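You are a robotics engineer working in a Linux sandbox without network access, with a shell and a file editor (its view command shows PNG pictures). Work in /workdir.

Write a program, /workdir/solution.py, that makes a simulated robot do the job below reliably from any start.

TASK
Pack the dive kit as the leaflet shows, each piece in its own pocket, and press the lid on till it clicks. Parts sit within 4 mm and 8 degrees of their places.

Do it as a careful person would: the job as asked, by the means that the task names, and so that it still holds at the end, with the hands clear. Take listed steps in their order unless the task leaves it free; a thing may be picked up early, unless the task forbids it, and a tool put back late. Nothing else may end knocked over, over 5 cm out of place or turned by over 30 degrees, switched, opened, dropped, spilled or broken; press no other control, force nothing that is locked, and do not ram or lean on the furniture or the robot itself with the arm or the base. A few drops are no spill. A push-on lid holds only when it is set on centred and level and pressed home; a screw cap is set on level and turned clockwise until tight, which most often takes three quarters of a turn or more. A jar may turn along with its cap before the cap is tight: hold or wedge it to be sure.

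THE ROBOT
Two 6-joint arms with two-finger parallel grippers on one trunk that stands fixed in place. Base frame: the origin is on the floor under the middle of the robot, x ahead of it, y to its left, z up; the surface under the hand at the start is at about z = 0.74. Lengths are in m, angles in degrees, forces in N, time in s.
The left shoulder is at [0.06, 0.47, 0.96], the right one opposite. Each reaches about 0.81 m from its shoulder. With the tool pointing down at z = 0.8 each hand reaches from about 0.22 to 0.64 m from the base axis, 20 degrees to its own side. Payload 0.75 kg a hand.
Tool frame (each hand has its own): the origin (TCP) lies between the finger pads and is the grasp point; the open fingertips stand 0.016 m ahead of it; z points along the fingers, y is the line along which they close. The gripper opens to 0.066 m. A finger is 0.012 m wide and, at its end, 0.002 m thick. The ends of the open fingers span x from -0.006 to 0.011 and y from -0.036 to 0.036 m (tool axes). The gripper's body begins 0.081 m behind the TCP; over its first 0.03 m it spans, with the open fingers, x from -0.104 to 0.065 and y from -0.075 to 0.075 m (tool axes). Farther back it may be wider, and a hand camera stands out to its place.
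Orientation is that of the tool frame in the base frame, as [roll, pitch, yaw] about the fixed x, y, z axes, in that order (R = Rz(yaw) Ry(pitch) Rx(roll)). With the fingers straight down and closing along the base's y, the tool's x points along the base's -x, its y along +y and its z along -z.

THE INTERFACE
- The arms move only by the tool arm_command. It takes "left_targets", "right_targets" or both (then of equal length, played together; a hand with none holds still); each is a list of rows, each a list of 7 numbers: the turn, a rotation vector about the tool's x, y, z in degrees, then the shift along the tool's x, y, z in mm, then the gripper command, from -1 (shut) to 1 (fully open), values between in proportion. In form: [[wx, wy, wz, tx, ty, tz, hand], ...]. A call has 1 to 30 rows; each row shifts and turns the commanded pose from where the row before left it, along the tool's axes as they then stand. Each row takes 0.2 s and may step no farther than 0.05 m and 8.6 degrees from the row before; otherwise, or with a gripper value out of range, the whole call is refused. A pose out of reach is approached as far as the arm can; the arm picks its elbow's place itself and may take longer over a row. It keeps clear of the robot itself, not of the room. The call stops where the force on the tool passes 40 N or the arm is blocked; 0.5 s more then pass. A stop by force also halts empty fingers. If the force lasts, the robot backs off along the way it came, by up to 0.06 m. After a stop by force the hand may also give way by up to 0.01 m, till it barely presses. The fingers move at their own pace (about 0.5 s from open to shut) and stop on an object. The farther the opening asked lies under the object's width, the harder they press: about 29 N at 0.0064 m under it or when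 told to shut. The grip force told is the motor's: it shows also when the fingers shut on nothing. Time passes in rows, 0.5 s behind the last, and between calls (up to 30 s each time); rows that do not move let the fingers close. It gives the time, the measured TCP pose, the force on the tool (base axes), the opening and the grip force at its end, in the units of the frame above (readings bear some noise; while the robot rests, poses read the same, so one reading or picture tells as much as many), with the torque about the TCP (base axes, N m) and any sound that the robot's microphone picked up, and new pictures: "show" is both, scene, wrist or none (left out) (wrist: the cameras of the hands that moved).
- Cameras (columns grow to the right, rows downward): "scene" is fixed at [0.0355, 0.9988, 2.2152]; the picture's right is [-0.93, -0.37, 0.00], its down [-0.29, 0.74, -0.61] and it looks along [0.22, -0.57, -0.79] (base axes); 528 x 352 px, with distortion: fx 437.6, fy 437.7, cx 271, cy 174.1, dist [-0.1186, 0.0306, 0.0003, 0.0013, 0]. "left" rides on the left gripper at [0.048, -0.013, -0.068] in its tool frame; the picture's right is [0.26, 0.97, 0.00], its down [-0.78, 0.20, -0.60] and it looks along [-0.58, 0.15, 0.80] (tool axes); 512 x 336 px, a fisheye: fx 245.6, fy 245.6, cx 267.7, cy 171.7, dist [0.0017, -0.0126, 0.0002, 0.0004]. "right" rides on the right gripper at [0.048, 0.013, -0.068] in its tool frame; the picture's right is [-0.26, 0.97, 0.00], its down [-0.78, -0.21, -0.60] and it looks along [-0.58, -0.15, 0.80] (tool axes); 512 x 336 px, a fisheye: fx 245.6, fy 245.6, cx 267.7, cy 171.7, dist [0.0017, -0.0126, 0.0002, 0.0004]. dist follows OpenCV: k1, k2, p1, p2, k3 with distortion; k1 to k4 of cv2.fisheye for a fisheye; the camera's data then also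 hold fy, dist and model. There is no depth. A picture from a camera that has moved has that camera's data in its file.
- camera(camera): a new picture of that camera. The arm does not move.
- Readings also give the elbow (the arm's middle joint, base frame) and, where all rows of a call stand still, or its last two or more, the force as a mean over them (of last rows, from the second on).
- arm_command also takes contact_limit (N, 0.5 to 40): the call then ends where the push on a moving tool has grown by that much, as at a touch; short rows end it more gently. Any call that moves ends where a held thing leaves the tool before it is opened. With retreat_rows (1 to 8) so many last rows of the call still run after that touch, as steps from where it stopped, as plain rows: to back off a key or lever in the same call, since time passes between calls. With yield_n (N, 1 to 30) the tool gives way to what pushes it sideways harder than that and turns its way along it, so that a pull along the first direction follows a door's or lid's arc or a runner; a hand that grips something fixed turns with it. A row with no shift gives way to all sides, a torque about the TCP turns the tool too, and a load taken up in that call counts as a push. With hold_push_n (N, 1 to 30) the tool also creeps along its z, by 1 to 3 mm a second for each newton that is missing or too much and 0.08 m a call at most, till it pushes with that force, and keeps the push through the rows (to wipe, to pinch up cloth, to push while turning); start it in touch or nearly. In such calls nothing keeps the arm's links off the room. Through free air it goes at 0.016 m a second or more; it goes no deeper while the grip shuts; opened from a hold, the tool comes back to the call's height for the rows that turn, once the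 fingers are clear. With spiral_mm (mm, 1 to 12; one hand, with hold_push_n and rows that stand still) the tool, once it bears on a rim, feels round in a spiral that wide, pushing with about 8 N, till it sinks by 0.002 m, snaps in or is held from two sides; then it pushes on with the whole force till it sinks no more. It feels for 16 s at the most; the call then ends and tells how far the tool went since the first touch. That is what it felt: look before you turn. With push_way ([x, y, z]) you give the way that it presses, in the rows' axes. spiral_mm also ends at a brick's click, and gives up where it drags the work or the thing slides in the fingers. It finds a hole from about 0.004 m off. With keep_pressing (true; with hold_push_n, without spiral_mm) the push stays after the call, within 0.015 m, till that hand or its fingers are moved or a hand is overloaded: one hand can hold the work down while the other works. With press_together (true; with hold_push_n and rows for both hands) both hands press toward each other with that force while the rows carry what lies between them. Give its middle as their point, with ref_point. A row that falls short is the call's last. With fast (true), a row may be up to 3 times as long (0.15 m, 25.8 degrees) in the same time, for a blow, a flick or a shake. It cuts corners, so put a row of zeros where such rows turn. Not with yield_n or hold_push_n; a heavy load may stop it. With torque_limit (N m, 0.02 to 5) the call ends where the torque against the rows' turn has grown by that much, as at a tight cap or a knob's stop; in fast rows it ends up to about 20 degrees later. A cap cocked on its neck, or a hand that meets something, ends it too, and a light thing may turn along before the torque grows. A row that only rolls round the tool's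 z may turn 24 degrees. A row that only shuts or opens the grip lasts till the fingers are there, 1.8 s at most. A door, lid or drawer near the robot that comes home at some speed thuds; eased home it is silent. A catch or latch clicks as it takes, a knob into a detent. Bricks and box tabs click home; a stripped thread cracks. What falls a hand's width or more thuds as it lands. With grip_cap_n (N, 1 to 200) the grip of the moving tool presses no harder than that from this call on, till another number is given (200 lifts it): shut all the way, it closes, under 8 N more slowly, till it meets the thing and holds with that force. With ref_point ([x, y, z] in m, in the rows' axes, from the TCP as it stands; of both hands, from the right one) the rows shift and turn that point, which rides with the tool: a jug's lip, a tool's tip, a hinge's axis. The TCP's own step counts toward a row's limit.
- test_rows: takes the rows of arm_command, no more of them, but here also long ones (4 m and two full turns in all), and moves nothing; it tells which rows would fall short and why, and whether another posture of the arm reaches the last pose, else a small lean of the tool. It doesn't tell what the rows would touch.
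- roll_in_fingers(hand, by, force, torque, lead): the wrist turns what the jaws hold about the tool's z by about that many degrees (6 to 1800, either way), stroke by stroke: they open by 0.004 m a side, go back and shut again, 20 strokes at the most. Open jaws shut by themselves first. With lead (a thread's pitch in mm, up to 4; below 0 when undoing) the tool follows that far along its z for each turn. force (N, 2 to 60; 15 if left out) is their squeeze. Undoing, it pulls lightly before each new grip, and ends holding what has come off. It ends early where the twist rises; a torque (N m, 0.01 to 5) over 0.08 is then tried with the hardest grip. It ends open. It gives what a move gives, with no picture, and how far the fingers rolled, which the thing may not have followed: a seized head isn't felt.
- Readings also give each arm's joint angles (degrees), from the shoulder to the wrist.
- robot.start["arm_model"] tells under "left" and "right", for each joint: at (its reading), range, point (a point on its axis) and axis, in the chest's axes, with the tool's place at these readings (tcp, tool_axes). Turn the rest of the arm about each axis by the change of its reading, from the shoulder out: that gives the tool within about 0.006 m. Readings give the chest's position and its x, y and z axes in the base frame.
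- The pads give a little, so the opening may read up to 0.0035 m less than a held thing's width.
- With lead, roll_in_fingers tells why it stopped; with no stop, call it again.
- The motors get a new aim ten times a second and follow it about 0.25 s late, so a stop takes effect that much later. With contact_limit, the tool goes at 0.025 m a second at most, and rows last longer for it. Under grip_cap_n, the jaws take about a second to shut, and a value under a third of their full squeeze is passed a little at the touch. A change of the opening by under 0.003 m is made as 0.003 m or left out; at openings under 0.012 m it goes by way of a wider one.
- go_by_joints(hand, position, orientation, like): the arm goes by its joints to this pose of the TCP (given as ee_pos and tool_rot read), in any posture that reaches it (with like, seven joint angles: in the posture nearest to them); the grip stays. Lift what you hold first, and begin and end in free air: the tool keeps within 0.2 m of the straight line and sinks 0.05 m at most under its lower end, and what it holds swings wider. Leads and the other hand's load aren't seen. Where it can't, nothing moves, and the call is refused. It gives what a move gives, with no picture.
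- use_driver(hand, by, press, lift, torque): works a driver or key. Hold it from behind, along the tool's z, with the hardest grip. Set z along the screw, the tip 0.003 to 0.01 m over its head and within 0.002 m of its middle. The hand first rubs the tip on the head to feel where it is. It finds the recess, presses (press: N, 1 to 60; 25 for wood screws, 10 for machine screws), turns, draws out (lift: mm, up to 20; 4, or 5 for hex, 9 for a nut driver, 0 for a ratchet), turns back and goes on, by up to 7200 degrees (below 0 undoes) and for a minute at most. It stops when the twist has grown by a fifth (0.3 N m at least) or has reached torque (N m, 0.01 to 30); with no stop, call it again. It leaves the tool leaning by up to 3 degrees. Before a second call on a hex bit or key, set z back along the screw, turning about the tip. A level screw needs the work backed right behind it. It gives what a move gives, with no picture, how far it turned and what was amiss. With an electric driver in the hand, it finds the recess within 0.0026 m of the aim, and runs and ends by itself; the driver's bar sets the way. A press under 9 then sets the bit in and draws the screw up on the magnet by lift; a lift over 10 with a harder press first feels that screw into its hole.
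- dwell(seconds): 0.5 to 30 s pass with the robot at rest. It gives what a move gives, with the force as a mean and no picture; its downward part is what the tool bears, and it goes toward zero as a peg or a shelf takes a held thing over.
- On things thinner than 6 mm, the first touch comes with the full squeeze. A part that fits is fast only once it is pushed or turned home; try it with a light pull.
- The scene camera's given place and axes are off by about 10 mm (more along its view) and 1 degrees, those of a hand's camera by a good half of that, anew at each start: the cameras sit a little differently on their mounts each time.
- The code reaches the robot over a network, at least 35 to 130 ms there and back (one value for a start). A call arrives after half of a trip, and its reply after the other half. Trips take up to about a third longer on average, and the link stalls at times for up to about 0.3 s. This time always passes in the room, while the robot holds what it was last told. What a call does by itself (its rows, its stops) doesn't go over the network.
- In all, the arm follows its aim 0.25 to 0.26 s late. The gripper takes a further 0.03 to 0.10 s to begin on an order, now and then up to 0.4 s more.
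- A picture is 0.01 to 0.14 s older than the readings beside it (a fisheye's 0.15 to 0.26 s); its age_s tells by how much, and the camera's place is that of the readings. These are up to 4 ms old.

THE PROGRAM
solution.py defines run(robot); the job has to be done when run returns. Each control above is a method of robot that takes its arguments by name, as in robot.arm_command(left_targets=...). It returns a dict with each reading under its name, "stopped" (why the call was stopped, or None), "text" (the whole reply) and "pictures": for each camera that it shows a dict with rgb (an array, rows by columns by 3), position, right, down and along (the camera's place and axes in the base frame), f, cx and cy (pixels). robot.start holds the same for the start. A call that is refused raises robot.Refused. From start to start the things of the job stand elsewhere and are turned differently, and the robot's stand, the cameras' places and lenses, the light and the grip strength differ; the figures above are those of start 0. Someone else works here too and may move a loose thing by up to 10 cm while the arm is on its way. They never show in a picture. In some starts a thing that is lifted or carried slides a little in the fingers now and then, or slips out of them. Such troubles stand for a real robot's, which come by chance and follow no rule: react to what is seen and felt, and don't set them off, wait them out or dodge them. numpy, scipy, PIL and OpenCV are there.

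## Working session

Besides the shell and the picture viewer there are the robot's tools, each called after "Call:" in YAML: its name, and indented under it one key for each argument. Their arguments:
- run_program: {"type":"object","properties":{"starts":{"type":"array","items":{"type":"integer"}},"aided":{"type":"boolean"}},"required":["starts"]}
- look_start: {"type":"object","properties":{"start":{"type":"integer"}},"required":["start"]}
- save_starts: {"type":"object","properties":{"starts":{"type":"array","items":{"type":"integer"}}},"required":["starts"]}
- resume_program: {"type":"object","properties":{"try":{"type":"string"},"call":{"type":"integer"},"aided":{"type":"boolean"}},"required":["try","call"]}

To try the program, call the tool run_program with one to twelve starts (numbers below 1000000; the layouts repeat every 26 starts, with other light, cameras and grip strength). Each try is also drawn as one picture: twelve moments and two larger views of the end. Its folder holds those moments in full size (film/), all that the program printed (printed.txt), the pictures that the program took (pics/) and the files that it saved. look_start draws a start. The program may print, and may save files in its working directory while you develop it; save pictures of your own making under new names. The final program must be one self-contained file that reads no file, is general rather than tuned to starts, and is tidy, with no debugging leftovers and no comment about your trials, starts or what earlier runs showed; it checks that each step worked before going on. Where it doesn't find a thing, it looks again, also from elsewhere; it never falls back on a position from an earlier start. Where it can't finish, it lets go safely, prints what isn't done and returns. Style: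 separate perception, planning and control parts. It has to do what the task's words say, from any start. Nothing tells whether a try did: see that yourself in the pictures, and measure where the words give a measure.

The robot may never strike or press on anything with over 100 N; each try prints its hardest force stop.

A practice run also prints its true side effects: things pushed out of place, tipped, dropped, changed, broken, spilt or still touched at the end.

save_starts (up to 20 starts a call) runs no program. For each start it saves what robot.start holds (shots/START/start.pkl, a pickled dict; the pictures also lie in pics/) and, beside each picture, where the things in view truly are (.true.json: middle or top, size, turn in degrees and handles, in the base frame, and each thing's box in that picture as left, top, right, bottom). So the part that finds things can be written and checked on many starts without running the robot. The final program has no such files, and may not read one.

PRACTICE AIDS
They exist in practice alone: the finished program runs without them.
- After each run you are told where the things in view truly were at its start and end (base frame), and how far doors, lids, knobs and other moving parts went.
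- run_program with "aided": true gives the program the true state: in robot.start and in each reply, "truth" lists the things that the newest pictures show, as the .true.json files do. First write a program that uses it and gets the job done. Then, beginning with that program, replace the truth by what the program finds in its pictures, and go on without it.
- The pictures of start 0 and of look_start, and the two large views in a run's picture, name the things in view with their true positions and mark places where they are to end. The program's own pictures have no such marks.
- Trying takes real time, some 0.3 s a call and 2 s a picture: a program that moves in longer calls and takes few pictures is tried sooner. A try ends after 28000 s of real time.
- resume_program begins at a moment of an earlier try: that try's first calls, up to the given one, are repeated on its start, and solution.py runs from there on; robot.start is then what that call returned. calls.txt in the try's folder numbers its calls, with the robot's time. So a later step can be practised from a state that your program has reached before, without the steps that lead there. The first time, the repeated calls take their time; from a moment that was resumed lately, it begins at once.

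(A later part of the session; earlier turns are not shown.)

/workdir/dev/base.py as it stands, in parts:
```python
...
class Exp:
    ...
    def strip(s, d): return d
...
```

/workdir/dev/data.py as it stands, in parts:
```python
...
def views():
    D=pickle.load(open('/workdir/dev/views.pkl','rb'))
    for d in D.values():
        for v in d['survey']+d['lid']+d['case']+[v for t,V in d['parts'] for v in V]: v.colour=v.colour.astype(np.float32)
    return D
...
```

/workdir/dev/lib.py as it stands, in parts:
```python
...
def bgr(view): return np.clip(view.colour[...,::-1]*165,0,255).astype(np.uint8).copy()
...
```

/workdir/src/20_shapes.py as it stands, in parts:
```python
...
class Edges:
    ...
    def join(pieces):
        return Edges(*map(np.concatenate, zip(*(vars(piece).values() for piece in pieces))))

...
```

```bash
cd /workdir && cat src/60_arm.py dev/common.py dev/e8.py dev/rec.py dev/lib.py dev/data.py
```

```text
# ======================================================================
# Control
# ======================================================================

class Blocked(Exception):
    """The robot ended a move early."""


class Arm:
    """Drives one arm in joint space, making up for the friction of its soft joints."""

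    MOST_ROWS = 30
    FRICTION = np.array([0.15, 1.1, 0.35, 0.08, 0.15, 0.12])
    SAG = np.array([0.0, 0.0, 0.25, 0.0, 0.15, 0.0])
    SAG_BY_REACH = np.array([0.0, 0.0028, 0.0, 0.0, 0.0, 0.0])
    STICKS_WITHIN = np.array([0.15, 0.12, 0.3, 0.0, 0.0, 0.0])

    def __init__(self, robot, side):
        self.robot, self.side = robot, side
        self.kinematics = Kinematics(side)
        self.grip = FULL_OPENING
        self.read(robot.start)
        self.command = self.joints.copy()
        self.trim = np.zeros(6)
        picture = robot.start['pictures'][side]
        self.lens = Lens(picture)
        camera = frame(picture['right'], picture['down'], 1000 * np.array(picture['position']))
        camera[:3, :3] = Rotation.from_matrix(camera[:3, :3]).as_matrix()
        self.mount = inverse(self.reading) @ camera
        self.finger_masks = {}
        self.sightings = []

    def read(self, reply):
        self.reading = pose(1000 * np.array(reply[self.side + '_ee_pos']))
        self.reading[:3, :3] = Rotation.from_euler(
            'xyz', reply[self.side + '_tool_rot'], degrees=True).as_matrix()
        self.joints = self.kinematics.ideal_joints(self.reading)
        if np.isnan(self.joints).any():
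            self.joints = np.delete(reply[self.side + '_joint angles'], 2)
        self.opening = 1000 * reply[self.side + '_gripper_width']
        self.force = np.array(reply[self.side + '_contact_force'])
        self.reply = reply

    @property
    def tool(self):
        return self.kinematics.tool(self.joints)

    def rows(self, commands):
        """Rows for arm_command that lead through the joint commands, split where too long."""
        rows, last = [], self.command
        grip = float(np.clip(2 * self.grip / FULL_OPENING - 1, -1, 1))
        for command in commands:
            for count in itertools.count(1):
                tools = self.kinematics.ideal_tool(np.linspace(last, command, count + 1))
                steps = twist_between(np.eye(4), inverse(tools[:-1]) @ tools[1:])
                if norm(steps[:, :3]).max() < 45 and norm(steps[:, 3:]).max() < 8:
                    break
            rows += [[*step[3:].tolist(), *step[:3].tolist(), grip] for step in steps]
            last = command
        return rows

    def send(self, commands, show=False, **options):
        rows = self.rows(commands)
        self.command = np.array(commands[-1])
        for first in range(0, len(rows), self.MOST_ROWS):
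            if show and first + self.MOST_ROWS >= len(rows):
                options['show'] = 'wrist'
            targets = {self.side + '_targets': rows[first:first + self.MOST_ROWS]}
            self.read(self.robot.arm_command(**targets, **options))
            if self.reply['stopped']:
                self.command = self.joints.copy()
                raise Blocked(self.reply['stopped'])

    def go_by_joints(self, joints):
        """An absolute move, after which the commanded pose is known exactly."""
        tool = self.kinematics.ideal_tool(joints)
        self.read(self.robot.go_by_joints(
            hand=self.side, position=(tool[:3, 3] / 1000).tolist(),
            orientation=Rotation.from_matrix(tool[:3, :3]).as_euler('xyz', degrees=True).tolist(),
            like=np.insert(joints, 2, 0.0).tolist()))
        self.command = np.array(joints)

    def slack(self, joints, direction):
        """How far the joints stay from their command when they last moved in these directions."""
        wrist = self.kinematics.chain(joints)[4][..., :3, 3]
        reach = norm((wrist - self.kinematics.shoulder)[..., :2])[..., None]
        return self.SAG + self.SAG_BY_REACH * reach + self.trim - self.FRICTION * direction

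    def follow(self, path, rest=0, show=False, **options):
        """Lead the joints themselves, not just their commands, along a path."""
        path = np.array(path)
        direction = np.tanh(np.diff(path, axis=0, prepend=[self.joints]) / 0.03)
        commands = list(path - self.slack(path, direction))
        self.send(commands + commands[-1:] * rest, show, **options)

    def step_to(self, target, focus, learning=0.4):
        """One short move towards a tool pose, leaving small errors to the wrist's finer joints.

        The focus is the point of the tool's frame whose place counts most.
        """
        change = self.kinematics.joints(target) - self.joints
        if np.isnan(change).any():
            raise Blocked('out of reach')
        free = np.abs(change) >= self.STICKS_WITHIN
        free[1] &= not -0.6 < change[1] < 0
        if not free.all():
            slopes = self.kinematics.jacobian(self.joints)
            slopes[:3] += np.radians(np.cross(slopes[3:].T, self.tool[:3, :3] @ focus)).T
            weights = np.array([1.0, 1.0, 0.3, 0.5, 0.5, 0.8])
            slopes *= weights[:, None]
            damped = np.vstack([slopes[:, free], 0.1 * np.eye(free.sum())])
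            wanted = np.append(weights * self.error(target, focus), np.zeros(free.sum()))
            change = np.zeros(6)
            change[free] = np.linalg.lstsq(damped, wanted, rcond=None)[0]
        goal = self.joints + change
        count = int(np.abs(change).max() / 2.5) + 1
        self.follow(np.linspace(self.joints, goal, count + 1)[1:], rest=1)
        self.trim = np.clip(self.trim + learning * free * np.clip(self.joints - goal, -0.5, 0.5), -1, 1)

    def error(self, target, focus):
        """The twist about the focus that would bring the tool to the target."""
        return twist_between(self.tool @ pose(focus), target @ pose(focus))

    def settle(self, target, focus, sideways, upright, tries=8):
        """Step until the focus is within tolerances of its target; tells whether it got there."""
        for attempt in range(tries + 1):
            error = self.error(target, focus)
            if norm(error[:2]) < sideways and abs(error[2]) < upright and norm(error[3:]) < 1.2:
                return True
            if attempt < tries:
                self.step_to(target, focus)
        return False

    def set_grip(self, opening, **options):
        self.grip = opening
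        self.send([self.command] * 2, **options)

    def view(self):
        """The picture that came with the last reply."""
        opening = round(self.opening)
        if opening not in self.finger_masks:
            self.finger_masks[opening] = self.lens.cover(whole_fingers(opening), inverse(self.mount), 3)
        return View(self.reply['pictures'][self.side]['rgb'], self.lens, self.tool @ self.mount,
                    ~self.finger_masks[opening], self.joints)

    def look(self):
        self.send([self.command] * 2, show=True)
        return self.view()
KN={k.name:k for k in KIT+[LID]}
def kind_of(name): return ([k for n,k in KN.items() if n in name]+[None])[0]
def tpose(t): return pose(np.array(t['centre'])*1000,(0,0,t['yaw']))
def truth_guesses(t):
    P=tpose(t)
    if t['tilt']<45: return [P]
    if t['tilt']>150: return [P@about(X_AXIS,180)]
    return [pose(P[:3,3])@about(Z_AXIS,y)@about(a,t['tilt']) for y in range(0,360,15) for a in (X_AXIS,Y_AXIS)]
class Exp:
    def __init__(s,robot):
        s.R=R=Recorder(robot); s.arms=arms={h:Arm(R,h) for h in ('left','right')}; R.arms=arms
        s.truth=truth=[t for t in robot.start['truth'] if kind_of(t['name'])]
        c=np.array([t for t in truth if t['name']=='red filter'][0]['centre'])*1000+[10,240,14]; s.case=C=pose(c,(0,0,-90))
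        s.parts=[Part(kind_of(t['name']),truth_guesses(t)[0]) for t in truth]
        for p,t in zip(s.parts,truth): p.t=t; p.seen=False
        s.home={h:arms[h].kinematics.ideal_joints(pose((360,380*(1 if h=='left' else -1),980))@about(Y_AXIS,-15)@POINTING_DOWN) for h in arms}
        s.parked={}
    def obstacles(s,but=None): return [(b,s.case) for b in FURNITURE]+[(p.kind.shape,p.pose) for p in s.parts if p is not but]
    def travel(s,a,q,show=False,held=None,g=None,wanted=25):
        balls=gripper_balls(a.opening)
        if held is not None:
            b=outline_balls(held.kind.shape); balls=(np.vstack([balls[0],carry(inverse(g),b[0])]),np.r_[balls[1],b[1]])
        a.follow(plan_route(a.kinematics,a.joints,q,balls,s.obstacles(held),wanted),rest=3 if show else 0,show=show)
    def use(s,arm):
        for h,a in s.arms.items():
            if a is not arm and not s.parked.get(h): s.travel(a,s.home[h]); s.parked[h]=True
        s.parked[arm.side]=False
    def calibrate(s):
        R=s.R; arms=s.arms; C=s.case; OB=[(b,C) for b in (box(3000,3000,-500,0),SIDE_WALL,LEAFLET)]
        for h,a in arms.items():
            R.tag='sync'; a.go_by_joints(s.home[h]); s.parked[h]=True; R.tag='finger'; pics=[]
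            for w in (16,40,66): a.set_grip(w); a.look(); pics.append((a.reply['pictures'][h]['rgb'],a.opening))
            a.mount,q=find_mount(a.lens,a.mount,pics); a.finger_masks={}
        for h,a in arms.items():
            s.use(a); R.tag='case'; sg=1 if h=='left' else -1
            Q=np.vstack([viewpoints(a,C[:3,3]+[0,25*sg,0],d,OB,59,24)[0] for d in (170,230)]); Q=Q[np.abs(Q[:,5])<130]; Q=list(Q[most_varied(Q*[3,3,2,1,1,0.5],9)])
            while Q:
                s.travel(a,Q.pop(int(np.argmin([np.abs(q-a.joints).max() for q in Q]))),True,wanted=45); v=a.view(); f=acquire_case(v,C)
                if f.quality>0.6: a.sightings.append(Sighting(v,f))
        _,m=calibrate(list(arms.values()),C,False); print('misfit',m.round(1),R.log[-1]['reply']['clock'])
    def true_of(s,part,near):
        T=[t for t in s.R.log[-1]['reply'].get('truth',[]) if kind_of(t['name']) is part.kind]
        return min(T,key=lambda t:norm(tpose(t)[:3,3]-near[:3,3])) if T else None
    def vs_truth(s,part,P):
        t=s.true_of(part,P)
        return 'none' if t is None else '%s yaw %.1f tilt %.1f/%d'%((P[:3,3]-tpose(t)[:3,3]).round(1),wrap(2*(heading(P[:3,0])-t['yaw']))/2,angle_between(P[:3,2],Z_AXIS),t['tilt'])
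    def inspect(s,part):
        a=s.arms['left' if part.pose[1,3]>100 else 'right']; s.use(a); s.R.tag='inspect'; V=[]
        for d in (150,175,200,240):
            Q,S=viewpoints(a,part.pose[:3,3],d,s.obstacles(),33)
            if len(Q)>8: break
        for q in Q[most_varied(S,2,np.abs(Q-a.joints).max(1).argmin())]: s.travel(a,q,True); V.append(a.view())
        t=s.true_of(part,part.pose); G=truth_guesses(t); O=s.obstacles(part)[3:]
        if len(G)>1: G=[g for _,g in best_guesses(part.kind.shape,G,level_shifts(2,2),V,2,4)]
        f=max((fit_shape(part.kind.shape,g,V,(12,8,8,5,5,3,2,2),others=O) for g in G),key=lambda f:f.quality); part.pose=f.pose
        if part.kind.folds==ROUND and abs(f.pose[2,2])<0.98:
            x=unit(np.cross(Z_AXIS,f.pose[:3,2])); part.pose=frame(x,np.cross(f.pose[:3,2],x),f.pose[:3,3])
        print('  seen q%.2f'%f.quality,s.vs_truth(part,f.pose))
    def lower(s,a,target,focus,heights,tag):
        E=[]
        for hgt in heights:
            a.step_to(raised(target,hgt),focus); E.append(a.error(raised(target,hgt),focus)[:3].round(1))
        print('    ',tag,*E)
    def pick(s,part,a,tool,w):
        s.use(a); s.R.tag='pick'; g=inverse(part.pose)@tool; a.grip=opening_for(w)
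        s.travel(a,a.kinematics.joints(raised(tool,LIFT)),True); v=a.view()
        f=fit_shape(part.kind.shape,part.pose,[v],(5,3,2,2),spread(1.5,1.5,0.6,1,1,2),s.obstacles(part)[3:]); print('  hover q%.2f'%f.quality,s.vs_truth(part,f.pose))
        part.pose=f.pose; tool=f.pose@g; a.go_by_joints(a.command)
        s.lower(a,tool,TIP,(22,13,6,2,0),'down'); ok=a.settle(tool,TIP,1.0,1.5,4); e=a.error(tool,TIP)
        a.set_grip(max(w-10,0)); a.set_grip(max(w-10,0)); g=inverse(part.pose)@a.tool; print('  closed',ok,e,'w %.1f of %.1f'%(a.opening,w),a.reply[a.side+'_grip_force'],a.error(tool,TIP))
        a.follow(tool_line(a.kinematics,a.tool,raised(tool,LIFT)),rest=2,show=True)
        return s.in_hand(part,a,g)
    def in_hand(s,part,a,g):
        v=a.view(); f=fit_shape(part.kind.shape,v.camera@inverse(a.mount)@inverse(g),[v],(12,8,5,3,2,2),spread(3,3,3,4,4,4)); g2=inverse(f.pose)@a.tool
        print('  in hand q%.2f w%.1f'%(f.quality,a.opening),'shift',twist_between(inverse(g),inverse(g2)).round(1),'truth',s.vs_truth(part,f.pose)); return g2
    def place(s,part,a,g,w,P,goal,seat,off=(0,0,0)):
        s.R.tag='place'; s.travel(a,a.kinematics.joints(raised(P@g,LIFT)),True,part,g,15); g=s.in_hand(part,a,g); sh=part.kind.shape
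        v=a.view(); part.pose=a.tool@inverse(g); f=fit_shape(CASE,s.case,[v],(3,2,2),spread(.7,.7,.7,.2,.2,.2),[(p.kind.shape,p.pose) for p in s.parts])
        print('  case q%.2f'%f.quality,twist_between(P,f.pose@inverse(s.case)@P)); a.go_by_joints(a.command)
        P=pose(off)@f.pose@inverse(s.case)@P; tool=P@g; focus=carry(inverse(g),P[:3,:3].T@[0,0,sh.bottom(P)-P[2,3]])
        if goal:
            rim=FOAM_TOP-sh.bottom(P); s.lower(a,tool,focus,np.arange(LIFT-7,rim+5,-6).tolist()+[rim+3],'down')
            n=len(s.R.log); ok=a.settle(raised(tool,rim+2.5),focus,0.4,1.3); print('  settled',ok,len(s.R.log)-n,a.error(raised(tool,rim+2.5),focus))
            for hgt in np.linspace(rim-2,0,int(rim/4)+1):
                a.step_to(raised(tool,hgt),focus,0.1); e=a.error(raised(tool,hgt),focus); print('     in %.0f'%(rim-hgt),e,a.force)
                if e[2]<-4: print('STALL'); break
        else: s.lower(a,tool,focus,(22,13,6,2.5,0.5),'down'); a.settle(tool,focus,2,0.7,3)
        a.look(); print('  before release',s.vs_truth(part,a.tool@inverse(g)))
        a.set_grip(opening_for(w)); a.set_grip(opening_for(w)); a.follow(tool_line(a.kinematics,a.tool,raised(tool,LIFT)),rest=2,show=True)
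        part.pose=seat if goal and dot(seat[:3,0],P[:3,0])>0 else seat@about(Z_AXIS,180) if goal else P
        f=fit_shape(sh,part.pose,[a.view()],(8,5,3,2,2),spread(2,2,2,2,2,2),s.obstacles(part)[3:]); print('  left q%.2f'%f.quality,'vs plan',twist_between(part.pose,f.pose).round(1),'truth',s.vs_truth(part,f.pose),'plan-truth',s.vs_truth(part,part.pose))
        if not goal: part.pose=f.pose
    def pack(s,kind,pocket,off=(0,0,0)):
        part=[p for p in s.parts if p.kind is kind and not p.packed][0]; seat=s.case@seat_in(pocket,kind); print('==',kind.name,'call',len(s.R.log)); s.inspect(part)
        tr=Transfer(kind,*release_poses(kind,seat),list(s.arms.values()),s.case,s.obstacles(part))
        for leg in range(3):
            c,a,tool,w=tr.first_grasp(part.pose); print(' leg',a.side,'cost %.1f tilt %.0f'%(c,angle_between(tool[:3,2],-Z_AXIS)),'tip',carry(inverse(part.pose)@tool,TIP))
            g=s.pick(part,a,tool,w); c,P,goal=tr.next_place(a,g,w); print('  to',goal,'%.1f'%c,P[:3,3])
            if not np.isfinite(c): raise Blocked('no place')
            s.place(part,a,g,w,P,goal,seat,off)
            if goal: part.packed=True; return
def run(robot):
    e=Exp(robot)
    try:
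        e.calibrate()
        for kind in KIT:
            for pocket in POCKETS[kind.name]:
                try: e.pack(kind,pocket)
                except Blocked as x:
                    print('BLOCKED',x); return
    finally: e.R.save(); print('.'*1500)


import pickle, time
np.set_printoptions(suppress=True, precision=2, linewidth=170)
class Recorder:
    def __init__(s, robot):
        s.robot=robot; s.start=robot.start; s.Refused=robot.Refused; s.log=[dict(name='start',kw={},reply=robot.start,tag='start')]; s.tag=''; s.arms={}
    def __getattr__(s, name):
        def call(**kw):
            r=getattr(s.robot,name)(**kw); r2=dict(r); 
            s.log.append(dict(name=name,kw=kw,reply=r2,tag=s.tag,cmd={h:a.command.copy() for h,a in s.arms.items()})); return r
        return call
    def save(s): pickle.dump(s.log,open('log.pkl','wb'))
def truth_pose(t): return pose(np.array(t['centre'])*1000,(0,0,t['yaw']))
"""dev helper: exec all src modules into this namespace"""
import glob, pickle, sys, os, time
for _f in sorted(glob.glob('/workdir/src/*.py')):
    exec(compile(open(_f).read(), _f, 'exec'), globals())
np.set_printoptions(suppress=True, precision=2, linewidth=170)
sys.path.insert(0,'/workdir/dev')
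from mont import mont
def read_pose(r,h):
    T=pose(np.array(r[h+'_ee_pos'])*1000); T[:3,:3]=Rotation.from_euler('xyz',r[h+'_tool_rot'],degrees=True).as_matrix(); return T
def pic_pose(p):
    T=pose(np.array(p['position'])*1000); T[:3,:3]=Rotation.from_matrix(np.array([p['right'],p['down'],p['along']]).T).as_matrix(); return T
NOM={'right':pose((47.8,12.7,-68.3)),'left':pose((47.8,-12.7,-68.3))}
NOM['right'][:3,:3]=Rotation.from_matrix([[-.2563,-.7758,-.5766],[.9666,-.2057,-.1528],[0,-.5965,.8026]]).as_matrix()
NOM['left'][:3,:3]=Rotation.from_matrix([[.2559,-.7757,-.5769],[.9667,.2055,.1525],[0,-.5967,.8024]]).as_matrix()
def bgr(view): return np.clip(view.colour[...,::-1]*165,0,255).astype(np.uint8).copy()
def draw(view,items,sc=2,crop=None,others=(),reach=2):
    """items: (shape,pose). green = matched, red = not"""
    im=bgr(view); im[~view.clear]=im[~view.clear]*0.7+[30,0,30]
    im=cv2.resize(im,None,fx=sc,fy=sc,interpolation=cv2.INTER_CUBIC); U=[]
    for sh,P in items:
        c=visible_contour(view,sh,P,others); m=match_edges(view,sh,P,reach,others); r=m.residuals(view,P)[0]
        good={tuple(p.round(3)) for p,e,w in zip(m.point,r,m.weight) if abs(e)<1 and w>0.15}
        for p,u,ce in zip(c.point,view.pixels(carry(P,c.point)),c.certain):
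            U.append(u); cv2.circle(im,tuple((((u+0.5)*sc-0.5)*8).round().astype(int)),6,((0,255,0) if ce else (255,255,0)) if tuple(p.round(3)) in good else ((0,0,255) if ce else (255,0,255)),-1,cv2.LINE_AA,3)
    if crop:
        cc=(np.min(U,0)+np.max(U,0))/2 if U else np.array([256,168]); im=cv2.getRectSubPix(im,(int(crop*sc),int(crop*sc)),tuple((cc*sc).round().astype(float)))
    return im
def shape_residual(view,shape,P,rays,others=()):
    """signed px distance of measured rays (camera frame; with tangent sign) from the nearest model contour"""
    c=shape.contour(carry(inverse(P),view.camera[:3,3])); S=inverse(view.camera)@P
    d=unit(carry(S,c.point)); o=c.outward@S[:3,:3].T
    k=(rays[0]@d.T-2e-4*(1-np.abs(rays[1]@o.T))).argmax(1)
    return dot(rays[0]-d[k],o[k])*view.lens.focal[0]
def measured_rays(view,shape,P,reach,others=(),minw=0.15):
    m=match_edges(view,shape,P,reach,others); d=unit(carry(inverse(view.camera)@P,m.point)); k=m.weight>minw
    return (unit(d-m.plane*dot(d,m.plane)[:,None])[k],m.plane[k],m.weight[k])
import sys; sys.path.insert(0,'/workdir/dev')
from lib import *
class FakeRobot:
    def __init__(s,start): s.start=start
def load(run,verbose=True):
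    """returns log, calibrated arms, case pose (gauge = truth), and a function giving the view of a log entry"""
    log=pickle.load(open(f'/workdir/runs/{run}/log.pkl','rb')); st=log[0]['reply']; arms={h:Arm(FakeRobot(st),h) for h in ('left','right')}
    red=np.array([t for t in st['truth'] if t['name']=='red filter'][0]['centre'])*1000; case=pose((red[0]+10,red[1]+240,FOAM_TOP),(0,0,-90))
    def pics(tag,h): return [l for l in log[1:] if l['tag'].startswith(tag) and h in l['reply'].get('pictures',{})]
    def view(l,h): arms[h].read(l['reply']); return arms[h].view()
    for h,a in arms.items():
        nom=a.mount; a.mount,q=find_mount(a.lens,a.mount,[(l['reply']['pictures'][h]['rgb'],l['reply'][h+'_gripper_width']*1000) for l in pics('finger',h)])
        Q=[]
        for l in pics('case',h):
            v=view(l,h); f=acquire_case(v,case); Q.append(f.quality)
            if f.quality>0.6: a.sightings.append(Sighting(v,f))
        if verbose: print(h,'mount',twist_between(nom,a.mount),round(q,2),'case',np.array(Q))
    _,m=calibrate(list(arms.values()),case,False)
    if verbose: print('misfit',m); [print(h,a.kinematics.offsets,twist_between(pose(a.kinematics.shoulder),a.kinematics.stand@pose(a.kinematics.shoulder)),twist_between(np.eye(4),a.kinematics.flange)) for h,a in arms.items()]
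    return log,arms,case,pics,view
def topview(v,z,x0=250,x1=850,y0=-750,y1=100,cell=1.0):
    X,Y=np.meshgrid(np.arange(x1,x0,-cell),np.arange(y1,y0,-cell),indexing='ij'); px=v.pixels(np.dstack([X,Y,0*X+z]).reshape(-1,3)).reshape(X.shape+(2,))
    im=cv2.remap(bgr(v),px.astype(np.float32),None,cv2.INTER_CUBIC); im[~v.usable(px)]=0
    for x in range(-1000,1000,50):
        r=int((x1-x)/cell); c=int((y1-x)/cell); cv2.line(im,(0,r),(12,r),(0,255,255)); cv2.line(im,(c,0),(c,12),(0,255,255))
        cv2.putText(im,str(x),(14,r+4),0,0.35,(0,0,255)); cv2.putText(im,str(x),(c-14,24),0,0.35,(0,0,255))
    return im
def views():
    D=pickle.load(open('/workdir/dev/views.pkl','rb'))
    for d in D.values():
        for v in d['survey']+d['lid']+d['case']+[v for t,V in d['parts'] for v in V]: v.colour=v.colour.astype(np.float32)
    return D
def crop(v,p,size,px=300):
    """pinhole re-rendering looking at p, z up"""
    e=v.camera[:3,3]; z=unit(p-e); x=unit(np.cross(z,Z_AXIS)); y=np.cross(z,x); g=np.linspace(-size/2,size/2,px)
    P=p+g[None,:,None]*x+g[:,None,None]*y; u=v.pixels(P.reshape(-1,3)).reshape(px,px,2).astype(np.float32)
    return cv2.remap((np.clip(v.colour[...,::-1]/1.55,0,1)**0.7*255).astype(np.uint8),u,None,cv2.INTER_CUBIC)
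def face(v,P,origin,ex,ey,w,h,sc=5):
    g=np.arange(-w/2,w/2,1/sc); k=np.arange(h/2,-h/2,-1/sc); X=np.array(origin)+g[None,:,None]*np.array(ex)+k[:,None,None]*np.array(ey)
    u=v.pixels(carry(P,X.reshape(-1,3))).reshape(X.shape[:2]+(2,)).astype(np.float32)
    im=cv2.remap((np.clip(v.colour[...,::-1]/1.55,0,1)**0.7*255).astype(np.uint8),u,None,cv2.INTER_CUBIC)
    for a in range(-200,201,10):
        c=int((a+w/2)*sc); r=int((h/2-a)*sc); col=(0,0,255) if a==0 else (0,255,255)
        cv2.line(im,(c,0),(c,7),col); cv2.line(im,(0,r),(7,r),col)
        for b in range(-200,201,10): cv2.circle(im,(c,int((h/2-b)*sc)),1,col if b==0 else (0,255,255),-1)
    return im
def tpose(t): return pose(np.array(t['centre'])*1000,(0,0,t['yaw']))
```

View /workdir/start0/pics/000_scene.png

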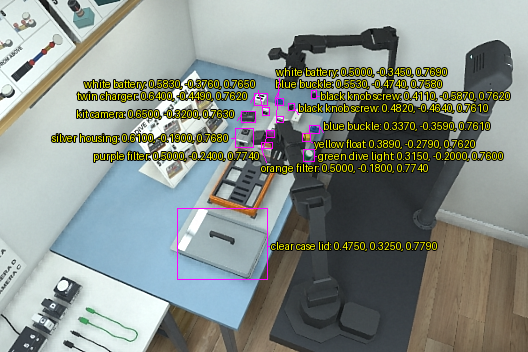

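```bash
cd /workdir && cat dev/e6.py dev/mkviews.py dev/mont.py dev/plansim.py && ls runs runs/013_start0 && head -40 alltrue.txt
```

```text
def run(robot):
    R=Recorder(robot); arms={h:Arm(R,h) for h in ('left','right')}; R.arms=arms
    truth=robot.start['truth']; rng=np.random.default_rng(1)
    case=np.array([t for t in truth if t['name']=='red filter'][0]['centre'])*1000+[10,240,14]; C=pose(case,(0,0,-90))
    OB=[(b,C) for b in (box(3000,3000,-500,0),SIDE_WALL,LEAFLET)]
    def travel(a,q,show=False): a.follow(plan_route(a.kinematics,a.joints,q,gripper_balls(66),OB,45),rest=3 if show else 0,show=show)
    def tour(arm,Q):
        Q=list(Q)
        while Q: travel(arm,Q.pop(int(np.argmin([np.abs(q-arm.joints).max() for q in Q]))),True)
    try:
        home={h:arms[h].kinematics.ideal_joints(pose((360,380*(1 if h=='left' else -1),980))@about(Y_AXIS,-15)@POINTING_DOWN) for h in arms}
        for h,a in arms.items():
            R.tag='sync'; a.go_by_joints(home[h])
            R.tag='finger'; a.look()
            for w in (40,16): a.set_grip(w); a.look()
            a.set_grip(66)
        for h,a in arms.items():
            R.tag='case'; sg=1 if h=='left' else -1
            Q=np.vstack([viewpoints(a,case+[0,25*sg,0],d,OB,59,24)[0] for d in (170,230)]); Q=Q[np.abs(Q[:,5])<130]
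            tour(a,Q[most_varied(Q*[3,3,2,1,1,0.5],9)])
            if h=='left':
                R.tag='lid'; lid=np.array([t for t in truth if 'lid' in t['name']][0]['centre'])*1000
                for d,n in ((270,3),(170,3)):
                    Q,S=viewpoints(a,lid+[0,0,25],d,OB,59,24); tour(a,Q[most_varied(S,n)])
            else:
                R.tag='survey'
                for x,y in ((400,-150),(620,-220),(660,-350),(600,-500),(400,-500),(400,-330)):
                    Q,S=viewpoints(a,case*[1,1,0]+[x-510,y-30,750],280,OB,59,20); T=a.kinematics.tool(Q); travel(a,Q[(norm(S-[0.3,0,-1])+norm(T[:,:3,0]+[1,0,0])*0.5).argmin()],True)
                for i,t in enumerate(sorted(truth,key=lambda t:np.arctan2(t['centre'][1]+.47,t['centre'][0]-.06))):
                    if 'lid' in t['name'] or t['name'] in('orange filter','purple filter'): continue
                    R.tag='part %s %s'%(t['name'],t['centre'])
                    for d in (150,175,200,240):
                        Q,S=viewpoints(a,np.array(t['centre'])*1000,d,OB,33)
                        if len(Q)>8: break
                    if len(Q): tour(a,Q[most_varied(S,4,rng.integers(len(Q)))])
            R.tag='steps'
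            for tg in ((380,0,860),(500,60*sg,860),(450,330*sg,860)):
                Q,S=viewpoints(a,np.array(tg)-[0,0,60],150,OB); q=Q[rng.integers(len(Q))]; travel(a,q); T=a.kinematics.tool(q)
                for k in range(20):
                    q=a.kinematics.joints(nudge(T,np.r_[rng.uniform(-8,8,2),rng.uniform(0,25),0,0,0]))
                    if a.kinematics.margin(q)>0: a.follow(np.linspace(a.joints,q,3)[1:])
            travel(a,home[h])
    finally:
        R.save()
import sys; sys.path.insert(0,'dev')
from data import *
import re
D={}
for s in (0,9,13):
    log,arms,case,pics,view=load(f'010_start{s}')
    T={str(t['centre']):t for t in log[0]['reply']['truth']}; P={}
    for l in pics('part','right'):
        t=T[re.search(r'\[.*\]',l['tag']).group()]; v=view(l,'right'); v.colour=v.colour.astype(np.float16); P.setdefault(l['tag'],(t,[]))[1].append(v)
    def half(V):
        for v in V: v.colour=v.colour.astype(np.float16)
        return V
    D[s]=dict(parts=list(P.values()),survey=half([view(l,'right') for l in pics('survey','right')]),lid=half([view(l,'left') for l in pics('lid','left')]),case=half([view(l,h) for h in arms for l in pics('case',h)]),casepose=case,truth=log[0]['reply']['truth'])
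pickle.dump(D,open('dev/views.pkl','wb'))
import sys, cv2, numpy as np
def mont(files, out, cols=2, scale=1.5, rot=False):
    ims=[]
    for f in files:
        i=cv2.imread(f) if isinstance(f,str) else f
        if rot: i=i[::-1,::-1].copy()
        i=cv2.resize(i,None,fx=scale,fy=scale,interpolation=cv2.INTER_CUBIC)
        if isinstance(f,str): cv2.putText(i,f.split('/')[-1][:-4],(5,18),0,0.6,(0,255,255),2)
        ims.append(i)
    H=max(i.shape[0] for i in ims); W=max(i.shape[1] for i in ims)
    ims=[np.pad(i,((0,H-i.shape[0]),(0,W-i.shape[1]),(0,0))) for i in ims]
    while len(ims)%cols: ims.append(np.zeros_like(ims[0]))
    cv2.imwrite(out,np.vstack([np.hstack(ims[r:r+cols]) for r in range(0,len(ims),cols)]))
if __name__=='__main__':
    mont(sys.argv[5:],sys.argv[1],int(sys.argv[2]),float(sys.argv[3]),int(sys.argv[4]))
import sys; sys.path.insert(0,'dev')
from data import *
KN={k.name:k for k in KIT+[LID]}
def kind_of(name): return [k for n,k in KN.items() if n in name and not (n=='light' and 'dive' not in name)][0]
def layout(s,rng):
    T=[]; on=False
    for l in open('/workdir/alltrue.txt'):
        if l.startswith('---'): on=int(l.split()[-1])==s; continue
        if on:
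            name=l[:l.index('[')].strip(); c=np.array(eval(l[l.index('['):l.index(']')+1]))*1000; yaw=float(l.split('yaw')[1].split()[0]); tilt=float(l.split('tilt')[1].split()[0]); z=eval(l.split(' z ')[1].split('size')[0])
            k=kind_of(name); P=pose(c,(0,0,yaw))
            if tilt>150: P=P@UPSIDE_DOWN
            elif tilt>60:
                P=P@about(X_AXIS,tilt) if k.name=='screw' or z[1]-z[0]<0.02 else P@about(Y_AXIS,tilt)
            elif tilt>0:
                d=[(abs(c[0]-x),v) for x,v in ((327,-X_AXIS),(658,X_AXIS))]+[(abs(c[1]+460),-Y_AXIS),(abs(c[1]-420),Y_AXIS)]
                red=None; T.append([k,P,tilt]); continue
            T.append([k,P,0])
    red=[P for k,P,_ in T if k.name=='red filter'][0][:3,3]; case=pose((red[0]+10,red[1]+240,FOAM_TOP),(0,0,-90)); parts=[]
    for k,P,t in T:
        if t:
            c=P[:3,3]-[red[0]-500,red[1]+210,0]; v=min([(abs(c[0]-327),-X_AXIS),(abs(c[0]-658),X_AXIS),(abs(c[1]+460),-Y_AXIS),(abs(c[1]-420),Y_AXIS)],key=lambda a:a[0])[1]
            P=nudge(P,np.r_[0,0,0,np.cross(Z_AXIS,v)*t])
        parts.append(Part(k,P))
    return case,parts
class FA:
    def __init__(s,side,rng): s.side=side; s.kinematics=Kinematics(side); s.kinematics.offsets=rng.normal(0,2,6)
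def describe(arm,tool):
    q=arm.kinematics.joints(tool); return '%s t%2.0f m%2.0f'%(arm.side[0],angle_between(tool[:3,2],-Z_AXIS),arm.kinematics.margin(q))
def simulate(s,only=None):
    rng=np.random.default_rng(s); case,parts=layout(s%26,rng); arms=[FA(h,rng) for h in ('left','right')]; legs=0; t00=time.time()
    for kind in KIT+[LID]:
        for pocket in POCKETS.get(kind.name,[None]):
            t0=time.time(); part=[p for p in parts if p.kind is kind and not p.packed][0]
            seat=case@seat_in(pocket,kind) if pocket else case@pose((0,0,26))
            if only and not any(o in kind.name for o in only): part.pose=seat; part.packed=True; continue
            OB=[(b,case) for b in FURNITURE]+[(p.kind.shape,p.pose) for p in parts if p is not part]
            G,GC=release_poses(kind,seat) if pocket else (seat@kind.twins,np.zeros(2))
            tr=Transfer(kind,G,GC,arms,case,OB); out=''; first=None
            for leg in range(5):
                c,arm,tool,w=tr.first_grasp(part.pose); first=c if first is None else first
                if arm is None: out+=' NO GRASP'; break
                g=inverse(part.pose)@tool; y=g[:3,1]; ax=np.eye(3)[np.abs(y).argmax()]*np.sign(y[np.abs(y).argmax()]) if kind.folds<ROUND else unit(y*[1,1,0]); lean=angle_between(y,ax)
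                if lean>1: g=nudge(g@pose(TIP),np.r_[0,0,0,unit(np.cross(y,ax))*lean])@pose(-TIP)
                c2,P,done=tr.next_place(arm,g,w); legs+=1
                out+=' | %s%s w%2.0f tip%s > %s %s'%(describe(arm,tool),' LEAN%d'%round(lean) if lean>1 else '',w,carry(g,TIP).round(0).astype(int),describe(arm,P@g),'drop %.0f tilt %.0f'%(kind.shape.bottom(P)-kind.shape.bottom(seat),angle_between(P[:3,2],Z_AXIS)) if done else str(carry(inverse(case),P[:3,3])[:2].round(0))+'z%.0f'%P[2,2])
                if not np.isfinite(c2): out+=' NO PLACE'; break
                part.pose=P
                if done: break
            print('%2d %-8s %4.1f %4.1fs'%(s,kind.name[:8],first,time.time()-t0),out,flush=True); part.pose=seat; part.packed=True
    print('   legs',legs,'time %.0f'%(time.time()-t00))
if __name__=='__main__':
    for s in eval(sys.argv[1]): simulate(s,sys.argv[2:])
runs:
003_start2
004_start0
005_start0
005_start4
005_start9
006_start0
007_start0
008_start0
009_start0
010_start0
010_start13
010_start9
011_start0
012_start0
013_start0

runs/013_start0:
calls.txt
film
film.png
log.pkl
pics
printed.txt
solution.py
--- start 0
  black knob screw   [0.411, -0.587, 0.762] yaw    22.0 tilt 180 z [0.74, 0.785] size [0.025, 0.025, 0.045]
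  black knob screw   [0.482, -0.464, 0.761] yaw   173.0 tilt  90 z [0.747, 0.775] size [0.025, 0.025, 0.045]
  blue buckle        [0.337, -0.359, 0.761] yaw  -178.0 tilt   0 z [0.748, 0.774] size [0.04, 0.026, 0.026]
  blue buckle        [0.553, -0.474, 0.758] yaw    36.0 tilt  15 z [0.739, 0.776] size [0.04, 0.026, 0.026]
  clear case lid     [0.475, 0.325, 0.779] yaw     1.0 tilt   0 z [0.748, 0.81] size [0.286, 0.196, 0.062]
  green dive light   [0.315, -0.2, 0.76] yaw  -167.0 tilt  20 z [0.738, 0.783] size [0.04, 0.04, 0.03]
  kit camera         [0.65, -0.32, 0.763] yaw    18.0 tilt   0 z [0.748, 0.779] size [0.066, 0.046, 0.031]
  orange filter      [0.5, -0.18, 0.774] yaw     0.0 tilt   0 z [0.752, 0.796] size [0.052, 0.01, 0.044]
  purple filter      [0.5, -0.24, 0.774] yaw     0.0 tilt   0 z [0.752, 0.796] size [0.052, 0.01, 0.044]
  red filter         [0.5, -0.21, 0.774] yaw     0.0 tilt   0 z [0.752, 0.796] size [0.052, 0.01, 0.044]
  silver housing     [0.61, -0.19, 0.768] yaw   -85.0 tilt   0 z [0.748, 0.788] size [0.08, 0.058, 0.04]
  twin charger       [0.64, -0.449, 0.762] yaw     1.0 tilt   0 z [0.748, 0.776] size [0.05, 0.044, 0.028]
  white battery      [0.5, -0.345, 0.769] yaw     0.0 tilt   0 z [0.752, 0.786] size [0.032, 0.011, 0.034]
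  white battery      [0.5, -0.315, 0.769] yaw     0.0 tilt   0 z [0.752, 0.786] size [0.032, 0.011, 0.034]
  white battery      [0.583, -0.376, 0.765] yaw    -4.0 tilt   0 z [0.748, 0.782] size [0.032, 0.011, 0.034]
  yellow float       [0.389, -0.279, 0.762] yaw  -156.0 tilt   0 z [0.748, 0.776] size [0.11, 0.028, 0.028]
--- start 1
  black knob screw   [0.471, -0.407, 0.761] yaw    17.0 tilt  90 z [0.748, 0.773] size [0.025, 0.025, 0.045]
  black knob screw   [0.576, -0.29, 0.761] yaw    71.0 tilt  90 z [0.748, 0.773] size [0.025, 0.025, 0.045]
  blue buckle        [0.353, -0.352, 0.761] yaw   132.0 tilt   0 z [0.748, 0.774] size [0.04, 0.026, 0.026]
  blue buckle        [0.417, -0.528, 0.753] yaw   102.0 tilt   0 z [0.74, 0.766] size [0.04, 0.026, 0.026]
  clear case lid     [0.476, 0.349, 0.779] yaw    35.0 tilt   0 z [0.748, 0.81] size [0.286, 0.196, 0.062]
  green dive light   [0.684, -0.247, 0.755] yaw  -178.0 tilt   0 z [0.74, 0.77] size [0.04, 0.04, 0.03]
  kit camera         [0.496, -0.542, 0.755] yaw  -170.0 tilt   0 z [0.74, 0.771] size [0.066, 0.046, 0.031]
  orange filter      [0.5, -0.18, 0.774] yaw     0.0 tilt   0 z [0.752, 0.796] size [0.052, 0.01, 0.044]
  purple filter      [0.5, -0.24, 0.774] yaw     0.0 tilt   0 z [0.752, 0.796] size [0.052, 0.01, 0.044]
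  red filter         [0.5, -0.21, 0.774] yaw     0.0 tilt   0 z [0.752, 0.796] size [0.052, 0.01, 0.044]
  silver housing     [0.701, -0.397, 0.764] yaw    42.0 tilt   6 z [0.74, 0.788] size [0.08, 0.058, 0.04]
  twin charger       [0.587, -0.387, 0.762] yaw   -49.0 tilt   0 z [0.748, 0.776] size [0.05, 0.044, 0.028]
  white battery      [0.5, -0.345, 0.769] yaw     0.0 tilt   0 z [0.752, 0.786] size [0.032, 0.011, 0.034]
  white battery      [0.5, -0.315, 0.769] yaw     0.0 tilt   0 z [0.752, 0.786] size [0.032, 0.011, 0.034]
  white battery      [0.65, -0.48, 0.757] yaw   166.0 tilt   0 z [0.74, 0.774] size [0.032, 0.011, 0.034]
  yellow float       [0.352, -0.225, 0.762] yaw   159.0 tilt   0 z [0.748, 0.776] size [0.11, 0.028, 0.028]
--- start 2
  black knob screw   [0.333, -0.547, 0.762] yaw   -33.0 tilt 180 z [0.74, 0.785] size [0.025, 0.025, 0.045]
  black knob screw   [0.643, -0.551, 0.762] yaw    -4.0 tilt 180 z [0.74, 0.785] size [0.025, 0.025, 0.045]
  blue buckle        [0.318, -0.473, 0.753] yaw   -12.0 tilt   0 z [0.74, 0.766] size [0.04, 0.026, 0.026]
  blue buckle        [0.585, -0.388, 0.761] yaw   -46.0 tilt   0 z [0.748, 0.774] size [0.04, 0.026, 0.026]
  clear case lid     [0.565, 0.348, 0.778] yaw   -91.0 tilt   2 z [0.74, 0.816] size [0.286, 0.196, 0.062]
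```

```bash
cd /workdir && cat > dev/t10.py <<'E'
from data import *
D=views()
for k,d in D.items(): print(k,{a:(len(b) if hasattr(b,'__len__') else b) for a,b in d.items()})
d=D[list(D)[0]]
ims=[cv2.resize(bgr(v),None,fx=1.2,fy=1.2) for v in d['survey']]
cv2.imwrite('/workdir/view/a.png',np.vstack([np.hstack(ims[i:i+3]) for i in (0,3)]))
E
cd dev && python t10.py
```

```text
0 {'parts': 13, 'survey': 6, 'lid': 6, 'case': 18, 'casepose': 4, 'truth': 16}
9 {'parts': 13, 'survey': 6, 'lid': 6, 'case': 18, 'casepose': 4, 'truth': 16}
13 {'parts': 13, 'survey': 6, 'lid': 6, 'case': 18, 'casepose': 4, 'truth': 16}
```

View /workdir/view/a.png

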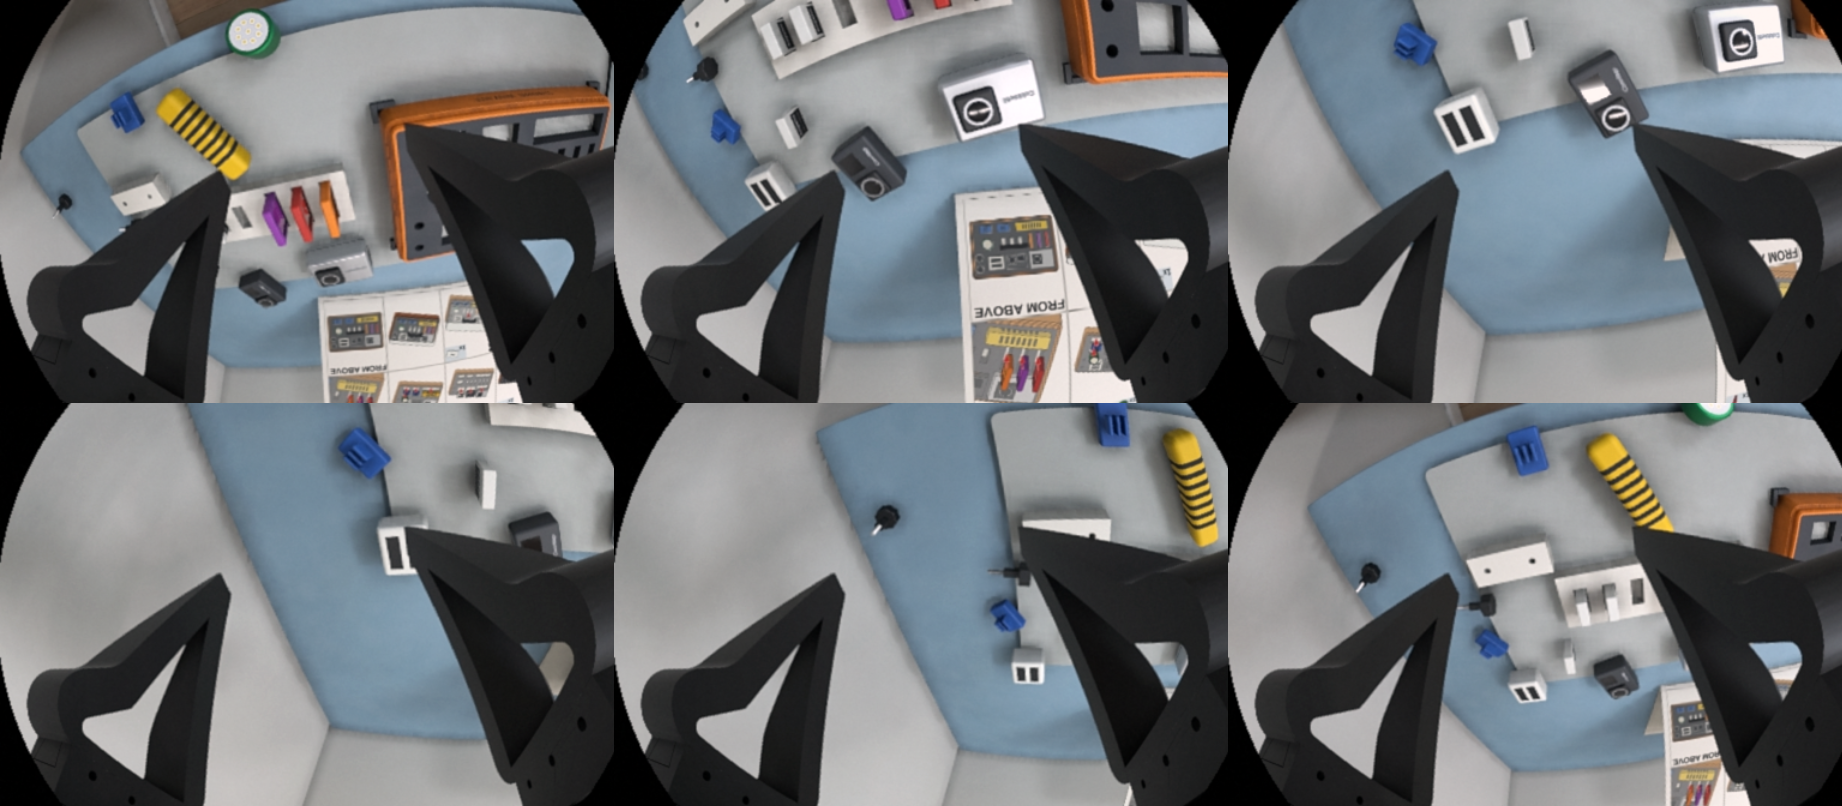

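```bash
cd /workdir && python - <<'E'
import re
cur=None
rows={}
for l in open('alltrue.txt'):
    if l.startswith('---'): cur=int(l.split()[-1]); rows[cur]=[]; continue
    name=l[:l.index('[')].strip(); c=eval(l[l.index('['):l.index(']')+1]); yaw=float(l.split('yaw')[1].split()[0]); tilt=float(l.split('tilt')[1].split()[0])
    rows[cur].append((name,c,yaw,tilt))
from collections import Counter
for s,r in rows.items():
    print(s,len(r),' '.join('%s:%d'%(n.split()[-1][:4],t) for n,c,y,t in r if t>0))
E
```

```text
0 16 scre:180 scre:90 buck:15 ligh:20
1 16 scre:90 scre:90 hous:6
2 16 scre:180 scre:180 lid:2 came:9 char:13
3 16 scre:90 scre:90 buck:20 hous:13 char:11
4 16 scre:160 scre:90 buck:24
5 16 scre:91 scre:91 lid:3
6 16 scre:90 scre:90 lid:3 hous:12
7 16 scre:90 scre:180
8 16 scre:90 scre:180
9 16 scre:90 scre:72 batt:90
10 16 scre:90 scre:180 buck:17
11 16 scre:90 scre:90
12 16 scre:180 scre:90
13 16 scre:90 scre:90 came:7 char:11 batt:90
14 16 scre:90 scre:180 buck:30
15 16 scre:90 scre:90
16 16 scre:90 scre:180 lid:2 ligh:18 came:12 char:9
17 16 scre:90 scre:90 batt:90
18 16 scre:180 scre:90
19 16 scre:180 scre:90 char:10
20 16 scre:90 scre:180 buck:23 char:11
21 16 scre:90 scre:90 buck:20 came:7
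22 16 scre:90 scre:90 batt:90
23 16 scre:180 scre:90 ligh:16
24 16 scre:90 scre:72 hous:7
25 16 scre:90 scre:180 buck:16 came:11
```

```bash
cd /workdir && cat > dev/t10.py <<'E'
from data import *
D=views()
ims=[cv2.resize(bgr(v),None,fx=1.2,fy=1.2) for v in D[0]['lid'][:5]+D[9]['lid'][:4]]
cv2.imwrite('/workdir/view/a.png',np.vstack([np.hstack(ims[i:i+3]) for i in (0,3,6)]))
E
cd dev && python t10.py; cat t9.py t8.py
```

```text
import sys; sys.path.insert(0,'dev')
from lib import *
for run in ('010_start0','010_start9'):
    log=pickle.load(open(f'runs/{run}/log.pkl','rb')); h='right'; K=Kinematics(h); T=None; out=[]
    for i,l in enumerate(log[1:]):
        if l['name']=='go_by_joints' and l['kw']['hand']==h:
            T0=pose(np.array(l['kw']['position'])*1000); T0[:3,:3]=Rotation.from_euler('xyz',l['kw']['orientation'],degrees=True).as_matrix(); T={d:T0.copy() for d in (1,2,9)}
        elif T and h+'_targets' in l['kw']:
            for d in T:
                for r in np.round(l['kw'][h+'_targets'],d): T[d]=T[d]@pose(r[3:6],r[:3])
            q=K.ideal_joints(read_pose(l['reply'],h)); out.append([q-K.ideal_joints(T[d]) for d in T])
            t=l['reply']['text']
            if 'short' in t or 'reach' in t: print(i,l['tag'],[x for x in t.split('\n') if 'short' in x or 'reach' in x])
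    out=np.array(out)
    for a in range(0,len(out),20): print(run,a,*[out[a:a+20,k].mean(0) for k in range(3)])
    del log
import sys; sys.path.insert(0,'dev')
from lib import *
log=pickle.load(open('runs/011_start0/log.pkl','rb')); K=Kinematics('right'); h='right'
L=[l for l in log if l['tag'] in ('plain','wig2')]; C=np.array([l['cmd'][h] for l in L]); Q=np.array([K.ideal_joints(read_pose(l['reply'],h)) for l in L]); tau=[]
for l,q in zip(L,Q):
    J=K.jacobian(q); tau.append(np.degrees(J[:3]).T@l['reply'][h+'_contact_force']/1000+J[3:].T@l['reply'][h+'_wrist_torque'])
tau=np.array(tau); W,H=1800,190; im=np.full((6*H,W,3),255,np.uint8)
for j in range(6):
    e=(C-Q)[:,j]; k=np.polyfit(tau[:,j],e,1); print(j,k,np.std(e-np.polyval(k,tau[:,j])),np.std(e),np.std(tau[:,j]))
    for A,col in ((e,(255,0,0)),(tau[:,j]*np.sign(k[0])*np.std(e)/np.std(tau[:,j]),(0,0,255))):
        p=np.c_[np.arange(len(A))*9+5,j*H+H/2-(A-A.mean())*110].astype(np.int32); cv2.polylines(im,[p],False,col,1)
    cv2.putText(im,'j%d blue cmd-q, red torque'%j,(5,j*H+15),0,0.5,(0,0,0))
cv2.imwrite('view/a.png',im)
```

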